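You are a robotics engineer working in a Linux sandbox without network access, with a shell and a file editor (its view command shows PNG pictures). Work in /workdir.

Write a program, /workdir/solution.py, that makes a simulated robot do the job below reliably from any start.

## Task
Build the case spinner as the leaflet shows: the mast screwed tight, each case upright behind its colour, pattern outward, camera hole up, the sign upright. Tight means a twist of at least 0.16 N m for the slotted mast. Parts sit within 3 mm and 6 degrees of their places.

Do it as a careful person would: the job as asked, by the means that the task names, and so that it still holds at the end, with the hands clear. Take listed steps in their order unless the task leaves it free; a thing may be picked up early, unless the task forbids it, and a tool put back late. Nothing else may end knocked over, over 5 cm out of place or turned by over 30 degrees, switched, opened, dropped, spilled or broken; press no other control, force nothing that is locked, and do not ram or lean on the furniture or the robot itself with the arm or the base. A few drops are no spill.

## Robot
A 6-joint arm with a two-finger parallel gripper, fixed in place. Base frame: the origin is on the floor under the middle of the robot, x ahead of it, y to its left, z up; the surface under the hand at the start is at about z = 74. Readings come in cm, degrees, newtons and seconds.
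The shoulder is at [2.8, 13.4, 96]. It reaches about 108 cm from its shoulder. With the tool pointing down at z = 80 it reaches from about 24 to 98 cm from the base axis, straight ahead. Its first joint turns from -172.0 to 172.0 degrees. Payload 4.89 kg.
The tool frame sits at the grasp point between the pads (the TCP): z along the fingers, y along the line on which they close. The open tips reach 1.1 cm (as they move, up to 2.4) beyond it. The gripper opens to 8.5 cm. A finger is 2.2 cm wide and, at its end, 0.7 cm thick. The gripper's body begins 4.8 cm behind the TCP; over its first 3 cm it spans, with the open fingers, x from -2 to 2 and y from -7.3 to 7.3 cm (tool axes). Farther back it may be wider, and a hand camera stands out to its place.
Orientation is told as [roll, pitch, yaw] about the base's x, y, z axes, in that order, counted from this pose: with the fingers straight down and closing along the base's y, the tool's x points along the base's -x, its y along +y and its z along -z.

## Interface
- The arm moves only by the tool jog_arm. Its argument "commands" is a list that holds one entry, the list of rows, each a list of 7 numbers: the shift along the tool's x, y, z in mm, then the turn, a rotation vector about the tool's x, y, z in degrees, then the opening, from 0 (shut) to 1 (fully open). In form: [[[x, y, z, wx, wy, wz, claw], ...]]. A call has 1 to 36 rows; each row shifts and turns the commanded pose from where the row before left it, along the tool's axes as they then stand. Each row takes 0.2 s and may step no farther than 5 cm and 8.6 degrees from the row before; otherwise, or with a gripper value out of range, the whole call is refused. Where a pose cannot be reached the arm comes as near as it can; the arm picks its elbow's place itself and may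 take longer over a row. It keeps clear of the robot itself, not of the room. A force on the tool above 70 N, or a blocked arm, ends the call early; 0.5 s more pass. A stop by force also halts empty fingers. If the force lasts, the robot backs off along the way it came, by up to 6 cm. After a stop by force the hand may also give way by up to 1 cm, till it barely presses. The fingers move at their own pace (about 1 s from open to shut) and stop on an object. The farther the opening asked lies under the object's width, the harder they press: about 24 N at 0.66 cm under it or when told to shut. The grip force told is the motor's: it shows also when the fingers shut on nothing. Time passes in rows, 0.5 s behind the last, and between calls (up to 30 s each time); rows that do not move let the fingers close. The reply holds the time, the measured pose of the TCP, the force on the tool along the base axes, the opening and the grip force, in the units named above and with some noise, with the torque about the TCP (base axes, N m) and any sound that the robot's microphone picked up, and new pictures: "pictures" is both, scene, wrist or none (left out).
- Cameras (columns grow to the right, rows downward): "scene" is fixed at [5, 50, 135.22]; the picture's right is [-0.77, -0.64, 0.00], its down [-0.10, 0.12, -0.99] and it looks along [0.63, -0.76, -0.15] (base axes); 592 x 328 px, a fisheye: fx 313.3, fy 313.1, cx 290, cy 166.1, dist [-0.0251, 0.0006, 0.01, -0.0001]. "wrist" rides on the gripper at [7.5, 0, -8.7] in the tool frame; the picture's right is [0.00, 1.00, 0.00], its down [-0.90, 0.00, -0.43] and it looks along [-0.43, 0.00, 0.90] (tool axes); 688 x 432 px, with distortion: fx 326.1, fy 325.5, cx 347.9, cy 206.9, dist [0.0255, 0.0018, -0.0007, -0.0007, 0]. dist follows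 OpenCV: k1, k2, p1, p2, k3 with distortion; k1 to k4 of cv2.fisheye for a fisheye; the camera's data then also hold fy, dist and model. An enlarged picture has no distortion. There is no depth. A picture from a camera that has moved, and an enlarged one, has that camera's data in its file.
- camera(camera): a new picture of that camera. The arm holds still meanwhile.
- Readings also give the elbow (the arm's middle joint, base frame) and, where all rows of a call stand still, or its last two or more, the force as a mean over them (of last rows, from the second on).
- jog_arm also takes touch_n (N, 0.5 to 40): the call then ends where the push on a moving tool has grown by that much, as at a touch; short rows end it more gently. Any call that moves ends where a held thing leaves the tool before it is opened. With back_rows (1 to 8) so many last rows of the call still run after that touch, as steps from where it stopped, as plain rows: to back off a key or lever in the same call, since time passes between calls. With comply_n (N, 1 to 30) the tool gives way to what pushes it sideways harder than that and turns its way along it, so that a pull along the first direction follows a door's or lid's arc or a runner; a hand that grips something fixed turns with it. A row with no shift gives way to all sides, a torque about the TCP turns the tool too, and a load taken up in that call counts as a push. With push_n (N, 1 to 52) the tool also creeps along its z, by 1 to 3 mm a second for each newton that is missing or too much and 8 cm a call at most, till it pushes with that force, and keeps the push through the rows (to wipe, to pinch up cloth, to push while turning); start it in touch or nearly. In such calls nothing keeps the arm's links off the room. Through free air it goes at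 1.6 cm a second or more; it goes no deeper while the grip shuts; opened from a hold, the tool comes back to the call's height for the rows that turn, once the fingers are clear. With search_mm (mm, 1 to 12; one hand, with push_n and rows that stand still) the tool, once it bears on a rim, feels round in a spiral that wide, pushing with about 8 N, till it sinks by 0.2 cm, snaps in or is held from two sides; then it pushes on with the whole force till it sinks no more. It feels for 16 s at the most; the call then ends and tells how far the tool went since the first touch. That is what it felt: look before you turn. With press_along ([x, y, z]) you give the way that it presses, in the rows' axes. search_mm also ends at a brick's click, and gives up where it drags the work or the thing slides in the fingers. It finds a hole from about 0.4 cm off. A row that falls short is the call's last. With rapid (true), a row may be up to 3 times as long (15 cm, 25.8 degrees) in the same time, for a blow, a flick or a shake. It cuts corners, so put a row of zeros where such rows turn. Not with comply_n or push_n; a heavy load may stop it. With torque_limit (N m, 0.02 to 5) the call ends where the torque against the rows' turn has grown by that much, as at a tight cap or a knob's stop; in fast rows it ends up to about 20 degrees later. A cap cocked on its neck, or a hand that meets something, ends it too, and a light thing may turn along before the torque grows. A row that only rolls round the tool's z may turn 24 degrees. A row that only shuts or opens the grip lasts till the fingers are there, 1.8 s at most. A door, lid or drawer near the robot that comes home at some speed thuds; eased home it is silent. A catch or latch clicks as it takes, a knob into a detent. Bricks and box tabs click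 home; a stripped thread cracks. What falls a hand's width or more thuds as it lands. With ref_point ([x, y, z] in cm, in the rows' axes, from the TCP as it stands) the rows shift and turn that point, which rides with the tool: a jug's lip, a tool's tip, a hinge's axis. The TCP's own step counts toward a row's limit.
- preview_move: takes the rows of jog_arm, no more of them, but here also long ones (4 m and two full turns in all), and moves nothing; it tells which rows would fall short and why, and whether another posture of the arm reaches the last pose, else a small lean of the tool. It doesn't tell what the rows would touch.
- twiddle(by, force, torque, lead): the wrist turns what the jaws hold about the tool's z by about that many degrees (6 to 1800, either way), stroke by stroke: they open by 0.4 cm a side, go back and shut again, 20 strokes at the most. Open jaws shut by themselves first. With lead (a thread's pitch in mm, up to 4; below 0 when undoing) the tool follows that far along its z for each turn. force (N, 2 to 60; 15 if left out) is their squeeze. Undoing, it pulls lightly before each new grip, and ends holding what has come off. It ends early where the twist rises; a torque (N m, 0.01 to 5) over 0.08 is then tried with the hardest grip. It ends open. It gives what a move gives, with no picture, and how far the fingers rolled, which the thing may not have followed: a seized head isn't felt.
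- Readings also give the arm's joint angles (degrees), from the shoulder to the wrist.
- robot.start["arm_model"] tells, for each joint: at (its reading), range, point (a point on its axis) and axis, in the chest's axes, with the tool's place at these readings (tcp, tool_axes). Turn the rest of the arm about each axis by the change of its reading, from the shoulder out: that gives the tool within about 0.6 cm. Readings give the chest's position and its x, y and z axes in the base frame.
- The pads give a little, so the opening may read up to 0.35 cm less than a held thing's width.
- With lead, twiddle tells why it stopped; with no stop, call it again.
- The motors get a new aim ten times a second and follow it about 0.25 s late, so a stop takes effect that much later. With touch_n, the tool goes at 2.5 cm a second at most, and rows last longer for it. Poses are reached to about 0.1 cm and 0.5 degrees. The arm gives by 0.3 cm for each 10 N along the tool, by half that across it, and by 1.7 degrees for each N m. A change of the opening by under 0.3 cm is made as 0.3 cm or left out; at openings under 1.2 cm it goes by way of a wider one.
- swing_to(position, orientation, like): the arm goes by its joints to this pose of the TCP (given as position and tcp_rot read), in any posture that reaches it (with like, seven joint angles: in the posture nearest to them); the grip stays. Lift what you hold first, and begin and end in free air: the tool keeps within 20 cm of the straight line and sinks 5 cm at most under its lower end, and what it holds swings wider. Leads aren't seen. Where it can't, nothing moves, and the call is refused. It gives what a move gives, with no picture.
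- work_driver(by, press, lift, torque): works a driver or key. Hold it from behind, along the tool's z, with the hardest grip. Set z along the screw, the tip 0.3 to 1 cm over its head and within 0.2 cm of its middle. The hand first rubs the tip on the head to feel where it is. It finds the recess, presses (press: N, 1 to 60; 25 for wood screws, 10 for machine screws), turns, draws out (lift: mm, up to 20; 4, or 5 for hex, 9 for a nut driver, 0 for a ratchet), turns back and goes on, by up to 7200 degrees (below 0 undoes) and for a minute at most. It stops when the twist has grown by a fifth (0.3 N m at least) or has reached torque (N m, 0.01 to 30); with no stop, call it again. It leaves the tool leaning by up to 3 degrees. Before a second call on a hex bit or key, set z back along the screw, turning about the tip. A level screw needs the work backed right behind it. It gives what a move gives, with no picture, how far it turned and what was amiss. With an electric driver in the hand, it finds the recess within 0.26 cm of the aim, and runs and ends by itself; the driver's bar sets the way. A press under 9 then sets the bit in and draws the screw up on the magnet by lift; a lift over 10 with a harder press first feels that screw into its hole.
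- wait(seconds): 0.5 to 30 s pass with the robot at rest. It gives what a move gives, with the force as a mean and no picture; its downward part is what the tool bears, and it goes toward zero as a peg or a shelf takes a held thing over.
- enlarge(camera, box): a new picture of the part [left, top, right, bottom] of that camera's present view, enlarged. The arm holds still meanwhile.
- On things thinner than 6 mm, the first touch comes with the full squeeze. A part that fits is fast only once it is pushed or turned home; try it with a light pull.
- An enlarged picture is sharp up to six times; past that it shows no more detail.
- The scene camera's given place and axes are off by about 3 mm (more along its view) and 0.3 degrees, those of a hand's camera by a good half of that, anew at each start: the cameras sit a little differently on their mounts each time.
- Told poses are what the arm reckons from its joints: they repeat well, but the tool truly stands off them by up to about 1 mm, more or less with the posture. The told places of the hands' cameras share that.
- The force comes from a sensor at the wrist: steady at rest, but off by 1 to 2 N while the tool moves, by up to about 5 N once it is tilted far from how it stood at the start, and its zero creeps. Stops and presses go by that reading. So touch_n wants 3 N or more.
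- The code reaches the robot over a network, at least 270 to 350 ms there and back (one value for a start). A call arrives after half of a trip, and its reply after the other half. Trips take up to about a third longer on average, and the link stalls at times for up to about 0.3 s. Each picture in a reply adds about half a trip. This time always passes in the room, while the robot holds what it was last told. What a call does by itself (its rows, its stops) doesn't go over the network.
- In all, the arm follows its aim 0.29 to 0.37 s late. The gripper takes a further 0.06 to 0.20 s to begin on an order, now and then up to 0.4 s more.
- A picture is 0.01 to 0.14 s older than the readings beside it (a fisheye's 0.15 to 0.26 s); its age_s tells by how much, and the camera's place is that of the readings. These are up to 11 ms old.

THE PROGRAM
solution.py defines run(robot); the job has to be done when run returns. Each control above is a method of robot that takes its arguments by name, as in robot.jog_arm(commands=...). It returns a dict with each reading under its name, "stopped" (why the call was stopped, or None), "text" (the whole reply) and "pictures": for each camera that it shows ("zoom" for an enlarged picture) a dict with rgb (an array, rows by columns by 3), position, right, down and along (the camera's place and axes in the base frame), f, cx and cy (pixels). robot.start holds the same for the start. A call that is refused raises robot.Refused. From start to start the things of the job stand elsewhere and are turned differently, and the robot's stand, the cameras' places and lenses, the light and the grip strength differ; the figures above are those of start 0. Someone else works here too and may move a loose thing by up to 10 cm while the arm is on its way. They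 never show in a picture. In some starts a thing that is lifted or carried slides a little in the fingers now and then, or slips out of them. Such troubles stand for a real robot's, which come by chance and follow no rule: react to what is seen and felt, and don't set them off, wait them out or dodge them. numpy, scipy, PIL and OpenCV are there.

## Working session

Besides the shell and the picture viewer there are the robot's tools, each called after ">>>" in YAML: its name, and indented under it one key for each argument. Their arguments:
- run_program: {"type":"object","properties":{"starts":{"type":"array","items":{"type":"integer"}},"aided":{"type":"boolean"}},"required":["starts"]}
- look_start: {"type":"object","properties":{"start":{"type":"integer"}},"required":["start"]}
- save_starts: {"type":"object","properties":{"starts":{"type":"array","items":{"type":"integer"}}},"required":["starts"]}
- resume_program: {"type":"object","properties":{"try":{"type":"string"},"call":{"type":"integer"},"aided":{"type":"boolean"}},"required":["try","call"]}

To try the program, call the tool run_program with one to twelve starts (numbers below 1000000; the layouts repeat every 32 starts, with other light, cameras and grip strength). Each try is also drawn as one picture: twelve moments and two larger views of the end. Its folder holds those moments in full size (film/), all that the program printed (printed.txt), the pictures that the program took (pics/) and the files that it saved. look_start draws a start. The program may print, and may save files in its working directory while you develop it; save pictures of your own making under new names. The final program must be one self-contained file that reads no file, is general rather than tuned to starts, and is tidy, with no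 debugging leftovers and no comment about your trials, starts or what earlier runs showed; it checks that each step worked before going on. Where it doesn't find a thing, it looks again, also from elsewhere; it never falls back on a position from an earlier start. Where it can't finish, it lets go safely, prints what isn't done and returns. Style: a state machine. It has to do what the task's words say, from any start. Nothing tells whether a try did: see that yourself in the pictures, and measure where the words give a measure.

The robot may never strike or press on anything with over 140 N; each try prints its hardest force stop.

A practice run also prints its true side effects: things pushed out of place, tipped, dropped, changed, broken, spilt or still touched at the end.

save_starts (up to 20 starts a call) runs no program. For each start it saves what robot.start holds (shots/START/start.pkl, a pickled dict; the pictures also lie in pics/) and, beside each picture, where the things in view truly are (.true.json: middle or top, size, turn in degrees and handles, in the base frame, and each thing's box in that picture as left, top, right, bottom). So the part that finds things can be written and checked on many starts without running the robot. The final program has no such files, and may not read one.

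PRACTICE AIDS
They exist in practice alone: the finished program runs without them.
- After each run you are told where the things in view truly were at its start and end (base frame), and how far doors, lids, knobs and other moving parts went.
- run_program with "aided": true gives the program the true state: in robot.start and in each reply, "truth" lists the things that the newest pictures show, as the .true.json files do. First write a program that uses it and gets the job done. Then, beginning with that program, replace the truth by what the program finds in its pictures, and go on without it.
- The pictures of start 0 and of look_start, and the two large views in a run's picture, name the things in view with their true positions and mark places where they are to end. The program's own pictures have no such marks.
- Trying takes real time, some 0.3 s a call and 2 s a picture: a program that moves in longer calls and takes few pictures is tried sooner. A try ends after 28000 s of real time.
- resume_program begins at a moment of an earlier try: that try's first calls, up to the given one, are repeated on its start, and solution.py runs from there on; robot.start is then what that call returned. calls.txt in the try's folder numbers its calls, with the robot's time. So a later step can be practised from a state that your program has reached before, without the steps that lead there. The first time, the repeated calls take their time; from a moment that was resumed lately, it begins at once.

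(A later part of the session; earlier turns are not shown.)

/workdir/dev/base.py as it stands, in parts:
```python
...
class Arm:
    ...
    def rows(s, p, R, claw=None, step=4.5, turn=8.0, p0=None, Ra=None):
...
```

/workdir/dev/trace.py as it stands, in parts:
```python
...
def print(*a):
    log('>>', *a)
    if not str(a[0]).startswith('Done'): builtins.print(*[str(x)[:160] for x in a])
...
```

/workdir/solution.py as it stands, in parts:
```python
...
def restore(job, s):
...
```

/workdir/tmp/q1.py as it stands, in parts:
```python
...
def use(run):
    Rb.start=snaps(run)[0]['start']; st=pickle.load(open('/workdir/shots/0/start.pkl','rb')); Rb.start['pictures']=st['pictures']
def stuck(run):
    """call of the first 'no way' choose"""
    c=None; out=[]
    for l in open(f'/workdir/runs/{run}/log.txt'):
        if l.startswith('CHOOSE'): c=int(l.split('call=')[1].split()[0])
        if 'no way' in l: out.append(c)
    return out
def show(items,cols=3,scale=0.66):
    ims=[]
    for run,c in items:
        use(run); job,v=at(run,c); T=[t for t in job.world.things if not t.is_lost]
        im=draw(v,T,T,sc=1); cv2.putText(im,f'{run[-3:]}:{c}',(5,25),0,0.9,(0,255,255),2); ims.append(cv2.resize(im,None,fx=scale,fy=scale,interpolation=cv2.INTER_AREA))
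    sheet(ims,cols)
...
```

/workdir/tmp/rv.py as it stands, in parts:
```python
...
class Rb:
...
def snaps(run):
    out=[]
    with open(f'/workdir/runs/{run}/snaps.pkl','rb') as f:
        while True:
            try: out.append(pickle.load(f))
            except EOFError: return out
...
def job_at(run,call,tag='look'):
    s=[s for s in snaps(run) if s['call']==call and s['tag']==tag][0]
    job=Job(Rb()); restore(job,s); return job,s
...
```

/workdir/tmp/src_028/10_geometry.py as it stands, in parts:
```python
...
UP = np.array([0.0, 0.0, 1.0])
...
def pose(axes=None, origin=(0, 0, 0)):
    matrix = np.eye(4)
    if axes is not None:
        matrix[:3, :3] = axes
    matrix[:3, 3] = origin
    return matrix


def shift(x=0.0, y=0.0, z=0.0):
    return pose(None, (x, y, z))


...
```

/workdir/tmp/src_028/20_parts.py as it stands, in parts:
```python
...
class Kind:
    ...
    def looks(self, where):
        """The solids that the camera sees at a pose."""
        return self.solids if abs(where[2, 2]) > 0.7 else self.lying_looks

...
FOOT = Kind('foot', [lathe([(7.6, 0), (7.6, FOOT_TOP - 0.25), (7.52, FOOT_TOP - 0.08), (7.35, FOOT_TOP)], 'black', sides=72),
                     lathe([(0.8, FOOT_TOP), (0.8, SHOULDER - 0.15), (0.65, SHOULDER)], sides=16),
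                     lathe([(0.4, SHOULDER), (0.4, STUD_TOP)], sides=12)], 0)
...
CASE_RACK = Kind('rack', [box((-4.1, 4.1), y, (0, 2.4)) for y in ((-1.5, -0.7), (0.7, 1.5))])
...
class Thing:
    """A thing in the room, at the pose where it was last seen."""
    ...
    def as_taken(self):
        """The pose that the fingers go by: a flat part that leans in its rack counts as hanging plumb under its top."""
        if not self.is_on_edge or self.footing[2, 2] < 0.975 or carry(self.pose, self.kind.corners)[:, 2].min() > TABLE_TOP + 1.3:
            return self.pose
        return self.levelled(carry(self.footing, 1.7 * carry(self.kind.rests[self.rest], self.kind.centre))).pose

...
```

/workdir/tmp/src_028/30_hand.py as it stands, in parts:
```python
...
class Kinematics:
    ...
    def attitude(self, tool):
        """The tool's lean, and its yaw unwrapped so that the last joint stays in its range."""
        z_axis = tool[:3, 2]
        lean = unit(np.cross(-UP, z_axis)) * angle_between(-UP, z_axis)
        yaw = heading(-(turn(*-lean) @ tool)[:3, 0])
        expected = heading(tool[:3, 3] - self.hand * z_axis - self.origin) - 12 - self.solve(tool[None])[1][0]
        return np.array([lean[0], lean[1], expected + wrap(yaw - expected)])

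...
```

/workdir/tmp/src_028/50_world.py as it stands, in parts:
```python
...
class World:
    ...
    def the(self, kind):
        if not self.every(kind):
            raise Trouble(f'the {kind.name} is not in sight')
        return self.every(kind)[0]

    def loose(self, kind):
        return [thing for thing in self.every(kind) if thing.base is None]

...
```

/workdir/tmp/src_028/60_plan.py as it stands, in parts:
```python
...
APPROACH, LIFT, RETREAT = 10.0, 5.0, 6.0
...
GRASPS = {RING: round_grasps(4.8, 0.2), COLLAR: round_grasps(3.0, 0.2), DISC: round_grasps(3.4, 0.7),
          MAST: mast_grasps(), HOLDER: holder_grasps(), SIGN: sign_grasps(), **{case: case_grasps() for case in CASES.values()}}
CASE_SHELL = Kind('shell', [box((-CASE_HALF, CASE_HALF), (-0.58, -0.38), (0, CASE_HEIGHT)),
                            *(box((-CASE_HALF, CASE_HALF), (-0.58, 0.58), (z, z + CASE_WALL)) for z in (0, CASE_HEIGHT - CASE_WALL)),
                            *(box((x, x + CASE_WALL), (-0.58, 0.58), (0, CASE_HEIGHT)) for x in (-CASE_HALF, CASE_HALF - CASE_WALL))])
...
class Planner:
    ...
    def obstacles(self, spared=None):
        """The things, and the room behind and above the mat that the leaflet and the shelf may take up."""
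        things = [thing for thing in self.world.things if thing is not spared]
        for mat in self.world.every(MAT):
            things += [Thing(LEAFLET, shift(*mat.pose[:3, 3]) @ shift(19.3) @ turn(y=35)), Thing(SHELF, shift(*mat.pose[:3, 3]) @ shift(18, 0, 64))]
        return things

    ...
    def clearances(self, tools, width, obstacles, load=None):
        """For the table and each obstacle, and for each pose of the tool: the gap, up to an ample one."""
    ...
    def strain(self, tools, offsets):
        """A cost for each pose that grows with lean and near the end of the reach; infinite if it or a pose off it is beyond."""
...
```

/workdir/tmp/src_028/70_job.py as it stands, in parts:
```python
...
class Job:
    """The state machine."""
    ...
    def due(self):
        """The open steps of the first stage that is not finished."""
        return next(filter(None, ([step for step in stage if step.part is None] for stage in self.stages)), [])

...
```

View /workdir/tmp/a.png

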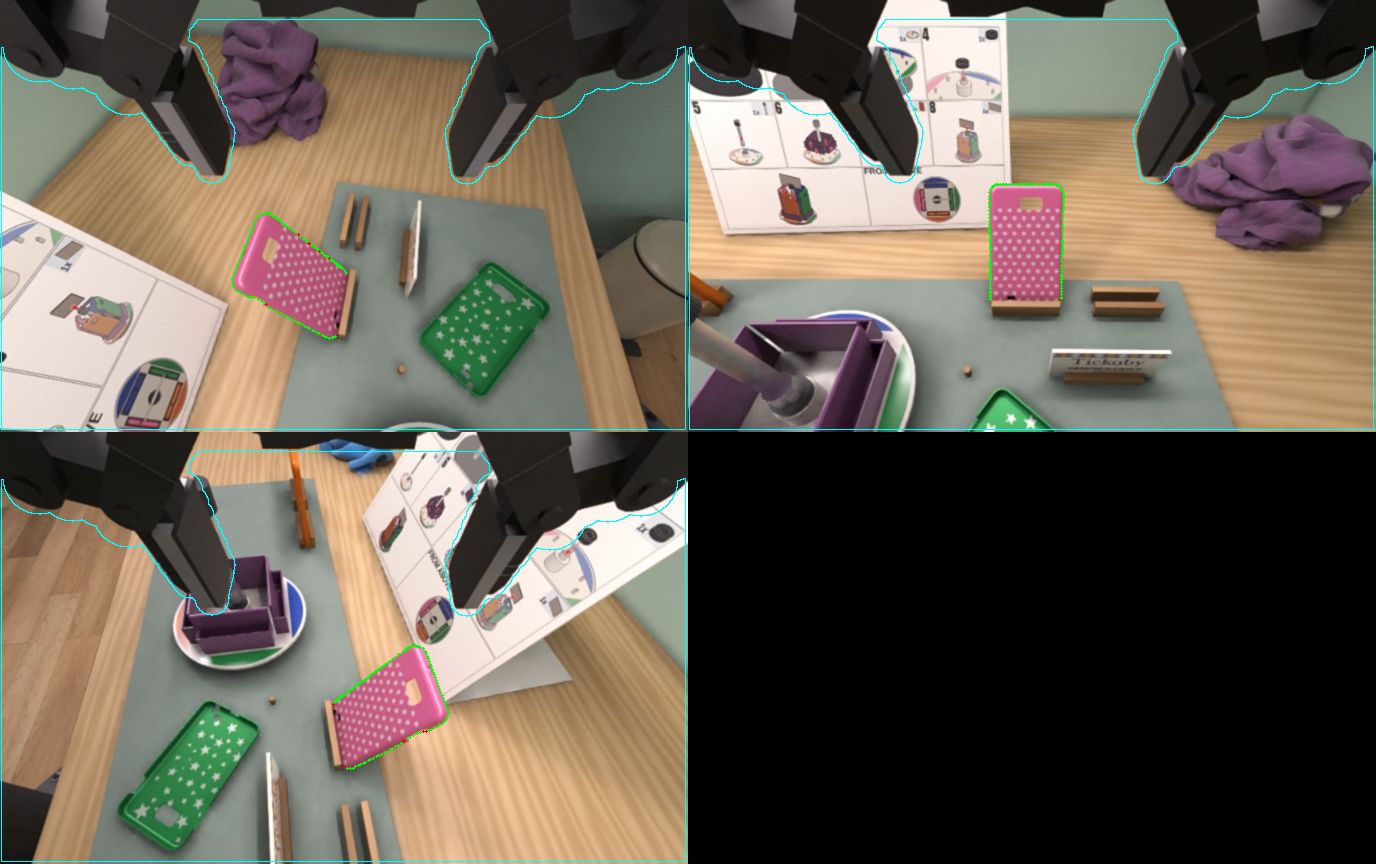

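```bash
cd /workdir && OMP_NUM_THREADS=1 python - <<'E'
exec(open('/workdir/tmp/q1.py').read())
items=[]
for n,k in ((192,0),(199,0),(201,0),(202,0),(210,0),(212,0),(195,0),(195,2)):
    run=f'028_start{n}'; c=stuck(run)[k]
    items.append((run,[x for x in looks(run,'search') if x>c][1]))
items.append(('028_start194',107))
show(items)
E
```

```text
(no output)
```

View /workdir/tmp/a.png

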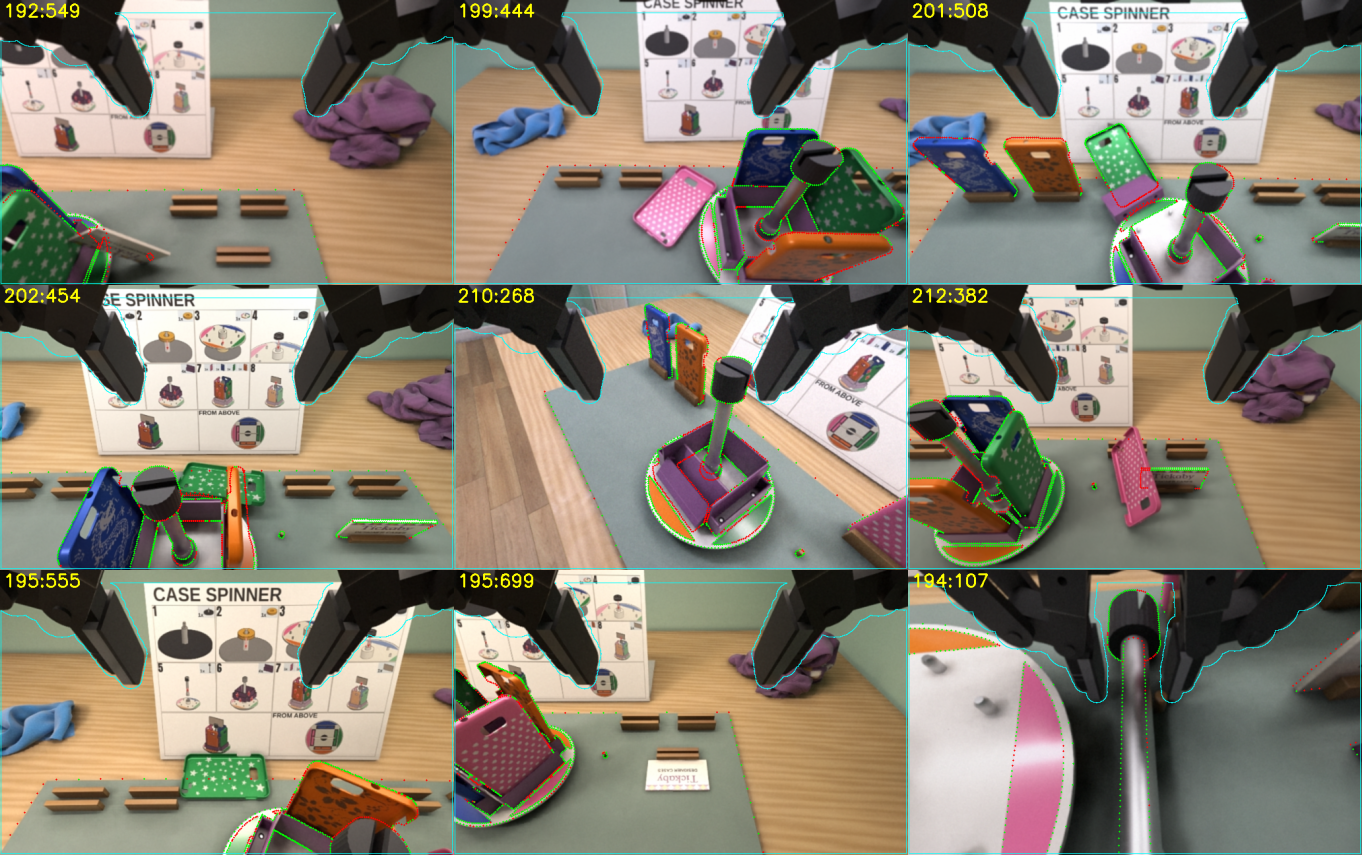

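```bash
cd /workdir && cat >> tmp/q1.py <<'E'
STUCK=[('028_start%d'%n,k) for n,k in ((192,0),(199,0),(201,0),(202,0),(210,0),(212,0),(195,0),(195,2))]
def stuck_job(run,k):
    use(run); job,s=job_at(run,stuck(run)[k],'choose')
    if any(t.is_lost for t in job.world.things) or True:
        S=[s for s in snaps(run) if s['tag']=='choose' and s['call']==stuck(run)[k]]; job=Job(Rb()); restore(job,S[0])
        for s in S:
            if not any(t[3] for t in s['things']): restore(job,s); break
    step=job.due()[0]; step=[s for s in job.due() if job.world.loose(s.kind)][0]
    return job,step,job.world.loose(step.kind)[0]
def why(job,thing,n=4):
    P=job.planner; others=P.obstacles(thing); rows=[]
    for g in GRASPS[thing.kind]:
        tool=thing.as_taken@g.tool
        if P.strain(tool[None],[LIFT*UP,-APPROACH*tool[None][:,:3,2]])[0]==math.inf: continue
        itself=Thing(CASE_SHELL if thing.kind.rack is CASE_RACK else thing.kind, thing.as_taken)
        a=P.clearances([shift(z=r)@tool for r in (0,2,LIFT)],g.width,others).min(1)
        b=P.clearances([tool@shift(z=-d) for d in (0,1.2,2.5,4,6,8,10)],g.opening,others+[itself]).min(1)
        gaps=np.minimum(np.r_[a,9],b); i=gaps.argmin()
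        rows.append((gaps[i].round(2),(['table']+[o.kind.name for o in others]+['self'])[i],round(g.width,1),g.tool[:3,3].round(1).tolist(),job.arm.kinematics.attitude(tool).round().tolist()))
    print('  reachable',len(rows))
    for r in sorted(rows,key=lambda r:-r[0])[:n]: print('   ',*r)
E
OMP_NUM_THREADS=1 python - <<'E'
exec(open('/workdir/tmp/q1.py').read())
for run,k in STUCK:
    job,step,th=stuck_job(run,k)
    print(run,th.kind.name,(th.middle-job.world.the(FOOT).pose[:3,3]).round(1),th.rest,'up in part frame',th.pose[2,:3].round(2))
    why(job,th,3)
use('028_start194'); job,s=job_at('028_start194',107); print([t.kind.name for t in job.world.things])
E
```

```text
028_start192 sign [ 12.5 -25.5  -0.1] on its back up in part frame [ 0.01 -0.99 -0.12]
  reachable 80
    -0.0 mat 6.0 [2.9, -2.0, 3.0] [45.0, 5.0, 87.0]
    -0.0 mat 6.0 [2.9, -2.0, 3.0] [45.0, 5.0, 87.0]
    -0.0 mat 6.0 [2.9, -2.0, 3.0] [45.0, 5.0, -93.0]
028_start199 pink case [ 6.8 13.   0.8] on its front up in part frame [-0.07  1.   -0.03]
  reachable 60
    -0.41 disc 0.2 [-4.2, 2.3, 7.2] [-2.0, 4.0, 143.0]
    -0.41 disc 0.2 [-4.2, 2.3, 7.2] [-2.0, 4.0, -37.0]
    -0.43 disc 0.2 [-4.2, 2.3, 7.8] [-2.0, 4.0, 143.0]
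028_start201 holder [9.7 6.4 2.5] on its front up in part frame [-0.05  0.92 -0.39]
  reachable 32
    -1.2 orange case 6.0 [1.9, 1.5, 3.0] [-51.0, -10.0, 131.0]
    -1.2 orange case 6.0 [1.9, 1.5, 3.0] [-51.0, -10.0, -49.0]
    -1.21 orange case 6.0 [3.4, 2.1, 3.0] [-51.0, -10.0, 131.0]
028_start202 green case [11.7 -4.9  2. ] on its front up in part frame [ 0.39  0.92 -0.  ]
  reachable 12
    -0.26 holder 0.2 [4.2, 2.3, 6.0] [48.0, 12.0, -108.0]
    -0.26 holder 0.2 [4.2, 2.3, 6.0] [48.0, 12.0, 72.0]
    -0.27 holder 0.2 [4.1, 2.5, 6.3] [38.0, 15.0, -105.0]
028_start210 holder [-4.1 -0.   5.7] on its front up in part frame [ 0.    0.55 -0.83]
  reachable 44
    -0.12 disc 6.0 [3.1, 2.2, 3.0] [41.0, -48.0, -70.0]
    -0.12 disc 6.0 [3.1, 2.2, 3.0] [41.0, -48.0, 110.0]
    -0.13 disc 6.0 [-1.2, 2.2, 3.0] [-23.0, -54.0, -100.0]
028_start212 pink case [  3.2 -21.    4.8] on its left end up in part frame [ 0.86  0.49 -0.17]
  reachable 14
    -4.5 orange case 0.2 [4.1, 2.3, 7.8] [-57.0, -20.0, 8.0]
    -4.5 orange case 0.2 [4.1, 2.3, 7.8] [-57.0, -20.0, 8.0]
    -4.87 orange case 0.2 [-4.2, 2.3, 7.8] [-57.0, -20.0, 8.0]
028_start195 green case [16.4  8.8 -0.2] on its front up in part frame [-0.  1.  0.]
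  reachable 72
    -0.24 mat 0.2 [-4.2, 2.3, 6.0] [-45.0, 0.0, 90.0]
    -0.25 mat 0.2 [-4.2, 2.5, 6.3] [-35.0, 0.0, 90.0]
    -0.25 mat 0.2 [-4.2, 2.5, 6.3] [-35.0, 0.0, -90.0]
028_start195 sign [ -0.4 -27.9   0.2] on its back up in part frame [-0. -1.  0.]
  reachable 80
    -0.65 rack 6.0 [-2.9, -2.0, 3.0] [45.0, 0.0, -90.0]
    -0.65 rack 6.0 [-2.9, -2.0, 3.0] [45.0, 0.0, -90.0]
    -0.65 rack 6.0 [-2.9, -2.0, 3.0] [45.0, 0.0, 90.0]
['mat', 'foot', 'disc', 'blue case', 'rack', 'pink case', 'rack', 'orange case', 'rack', 'green case', 'rack', 'holder', 'holder', 'holder', 'holder', 'mast', 'sign', 'rack', 'ring', 'collar']
```

```bash
cd /workdir && for n in 192 196 199 204 208 214 195; do python tmp/st.py 028_start$n | grep -v "^ring\|^collar\|^disc" | grep "==\|DETOUR\|!!LOWER\|!!CHECK" | cut -c1-260; done
```

```text
== 028_start192
DETOUR holder c2.4
DETOUR holder c2.3 @290 g298: SLID .92 d=[-.06 -. .3] r=[-.2 -4.6 -.9] true[-.23 -.13 .27]90 h0.08
DETOUR blue case c5.1 @451 g460: SLID .69 d=[.41 .02 .24] r=[.1 -8.6 .5] true[.04 -.1 .27]171 h-0.12
DETOUR blue case c4.6 @473 h0.09
DETOUR sign c5.4 !!REACH: the sign is not where it was !!CHOOSE: there is no way to put the sign in the slot
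== 028_start196
DETOUR green case c4.3 @444 h0.05
== 028_start199
DETOUR blue case c4.1 @375 h-0.08
DETOUR blue case c4.6 @396 h-0.11
== 028_start204
DETOUR holder c4.4 W @217
DETOUR holder c2.5 @351 g359: SLID .94 d=[-.03 -.01 -.18] r=[-. -3.5 -.6] true[-.23 .11 -.27]90 h0.01
pink case c0.6 @424 g436: SLID .75 d=[.63 -.06 -.12] r=[1.3 -2.3 .7] true[.11 -.09 .05]90 !!LOWER: the pink case cannot be put down as it is held g439: SLID .80 d=[-.47 .05 .89] r=[.2 4.2 .6] true[.05 -.07 .59]90 g441:true[.1 -.14 -.48]90 h2.03 g444:true[.08 -
DETOUR blue case c4.6 @605 h0.06
DETOUR green case c4.7 @650 h0.08
== 028_start208
DETOUR holder c2.6 @314 h0.04
DETOUR pink case c4.4 @478 !!TAKE: the pink case is not between the fingers
DETOUR pink case c4.6 @500
DETOUR pink case c5.6 @522
DETOUR pink case c5.7 @544
DETOUR pink case c7.0 @566
DETOUR pink case c7.0 @588 h2.29 h2.25 h2.24 h2.25 h1.65 g614:true[-.05 .03 -.31]91 h1.62 h2.23 h2.26 h1.83 h1.80 h2.25 h2.28 h2.15 h2.16 !!LOWER: the pink case does not go into its place h-0.18
DETOUR pink case c8.0 @664 h2.32 h2.34 h2.33 h2.34 h2.30 h2.37 h2.34 h2.35 h1.81 h1.82 h2.31 h2.35 h2.21 h2.21 h-0.04
DETOUR pink case c7.8 @737 h2.31 h2.30 h2.29 h2.30 h-0.10
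== 028_start214
DETOUR blue case c5.0 @362 h1.66 h1.66 h2.32 h2.34 h1.83 h1.84 h2.29 h2.34 h2.23 h2.23 h2.33 h2.33 h2.31 h2.32 !!LOWER: the blue case does not go into its place h-0.05
DETOUR blue case c4.5 @436 h-0.07
== 028_start195
DETOUR mast c1.7 @101 h-0.02
DETOUR mast c1.7 @121 h-0.02
DETOUR blue case c5.0 @402 h0.03
DETOUR pink case c4.7 @449 h1.65 h1.62 h2.28 h2.29 h-0.10
DETOUR orange case c4.5 @510 h-0.03
DETOUR green case c5.1 @579 h-0.23
DETOUR green case c4.9 @600 {607: thud} !!CARRY: the green case slipped out of the fingers
DETOUR green case c5.1 @625 h0.07
```

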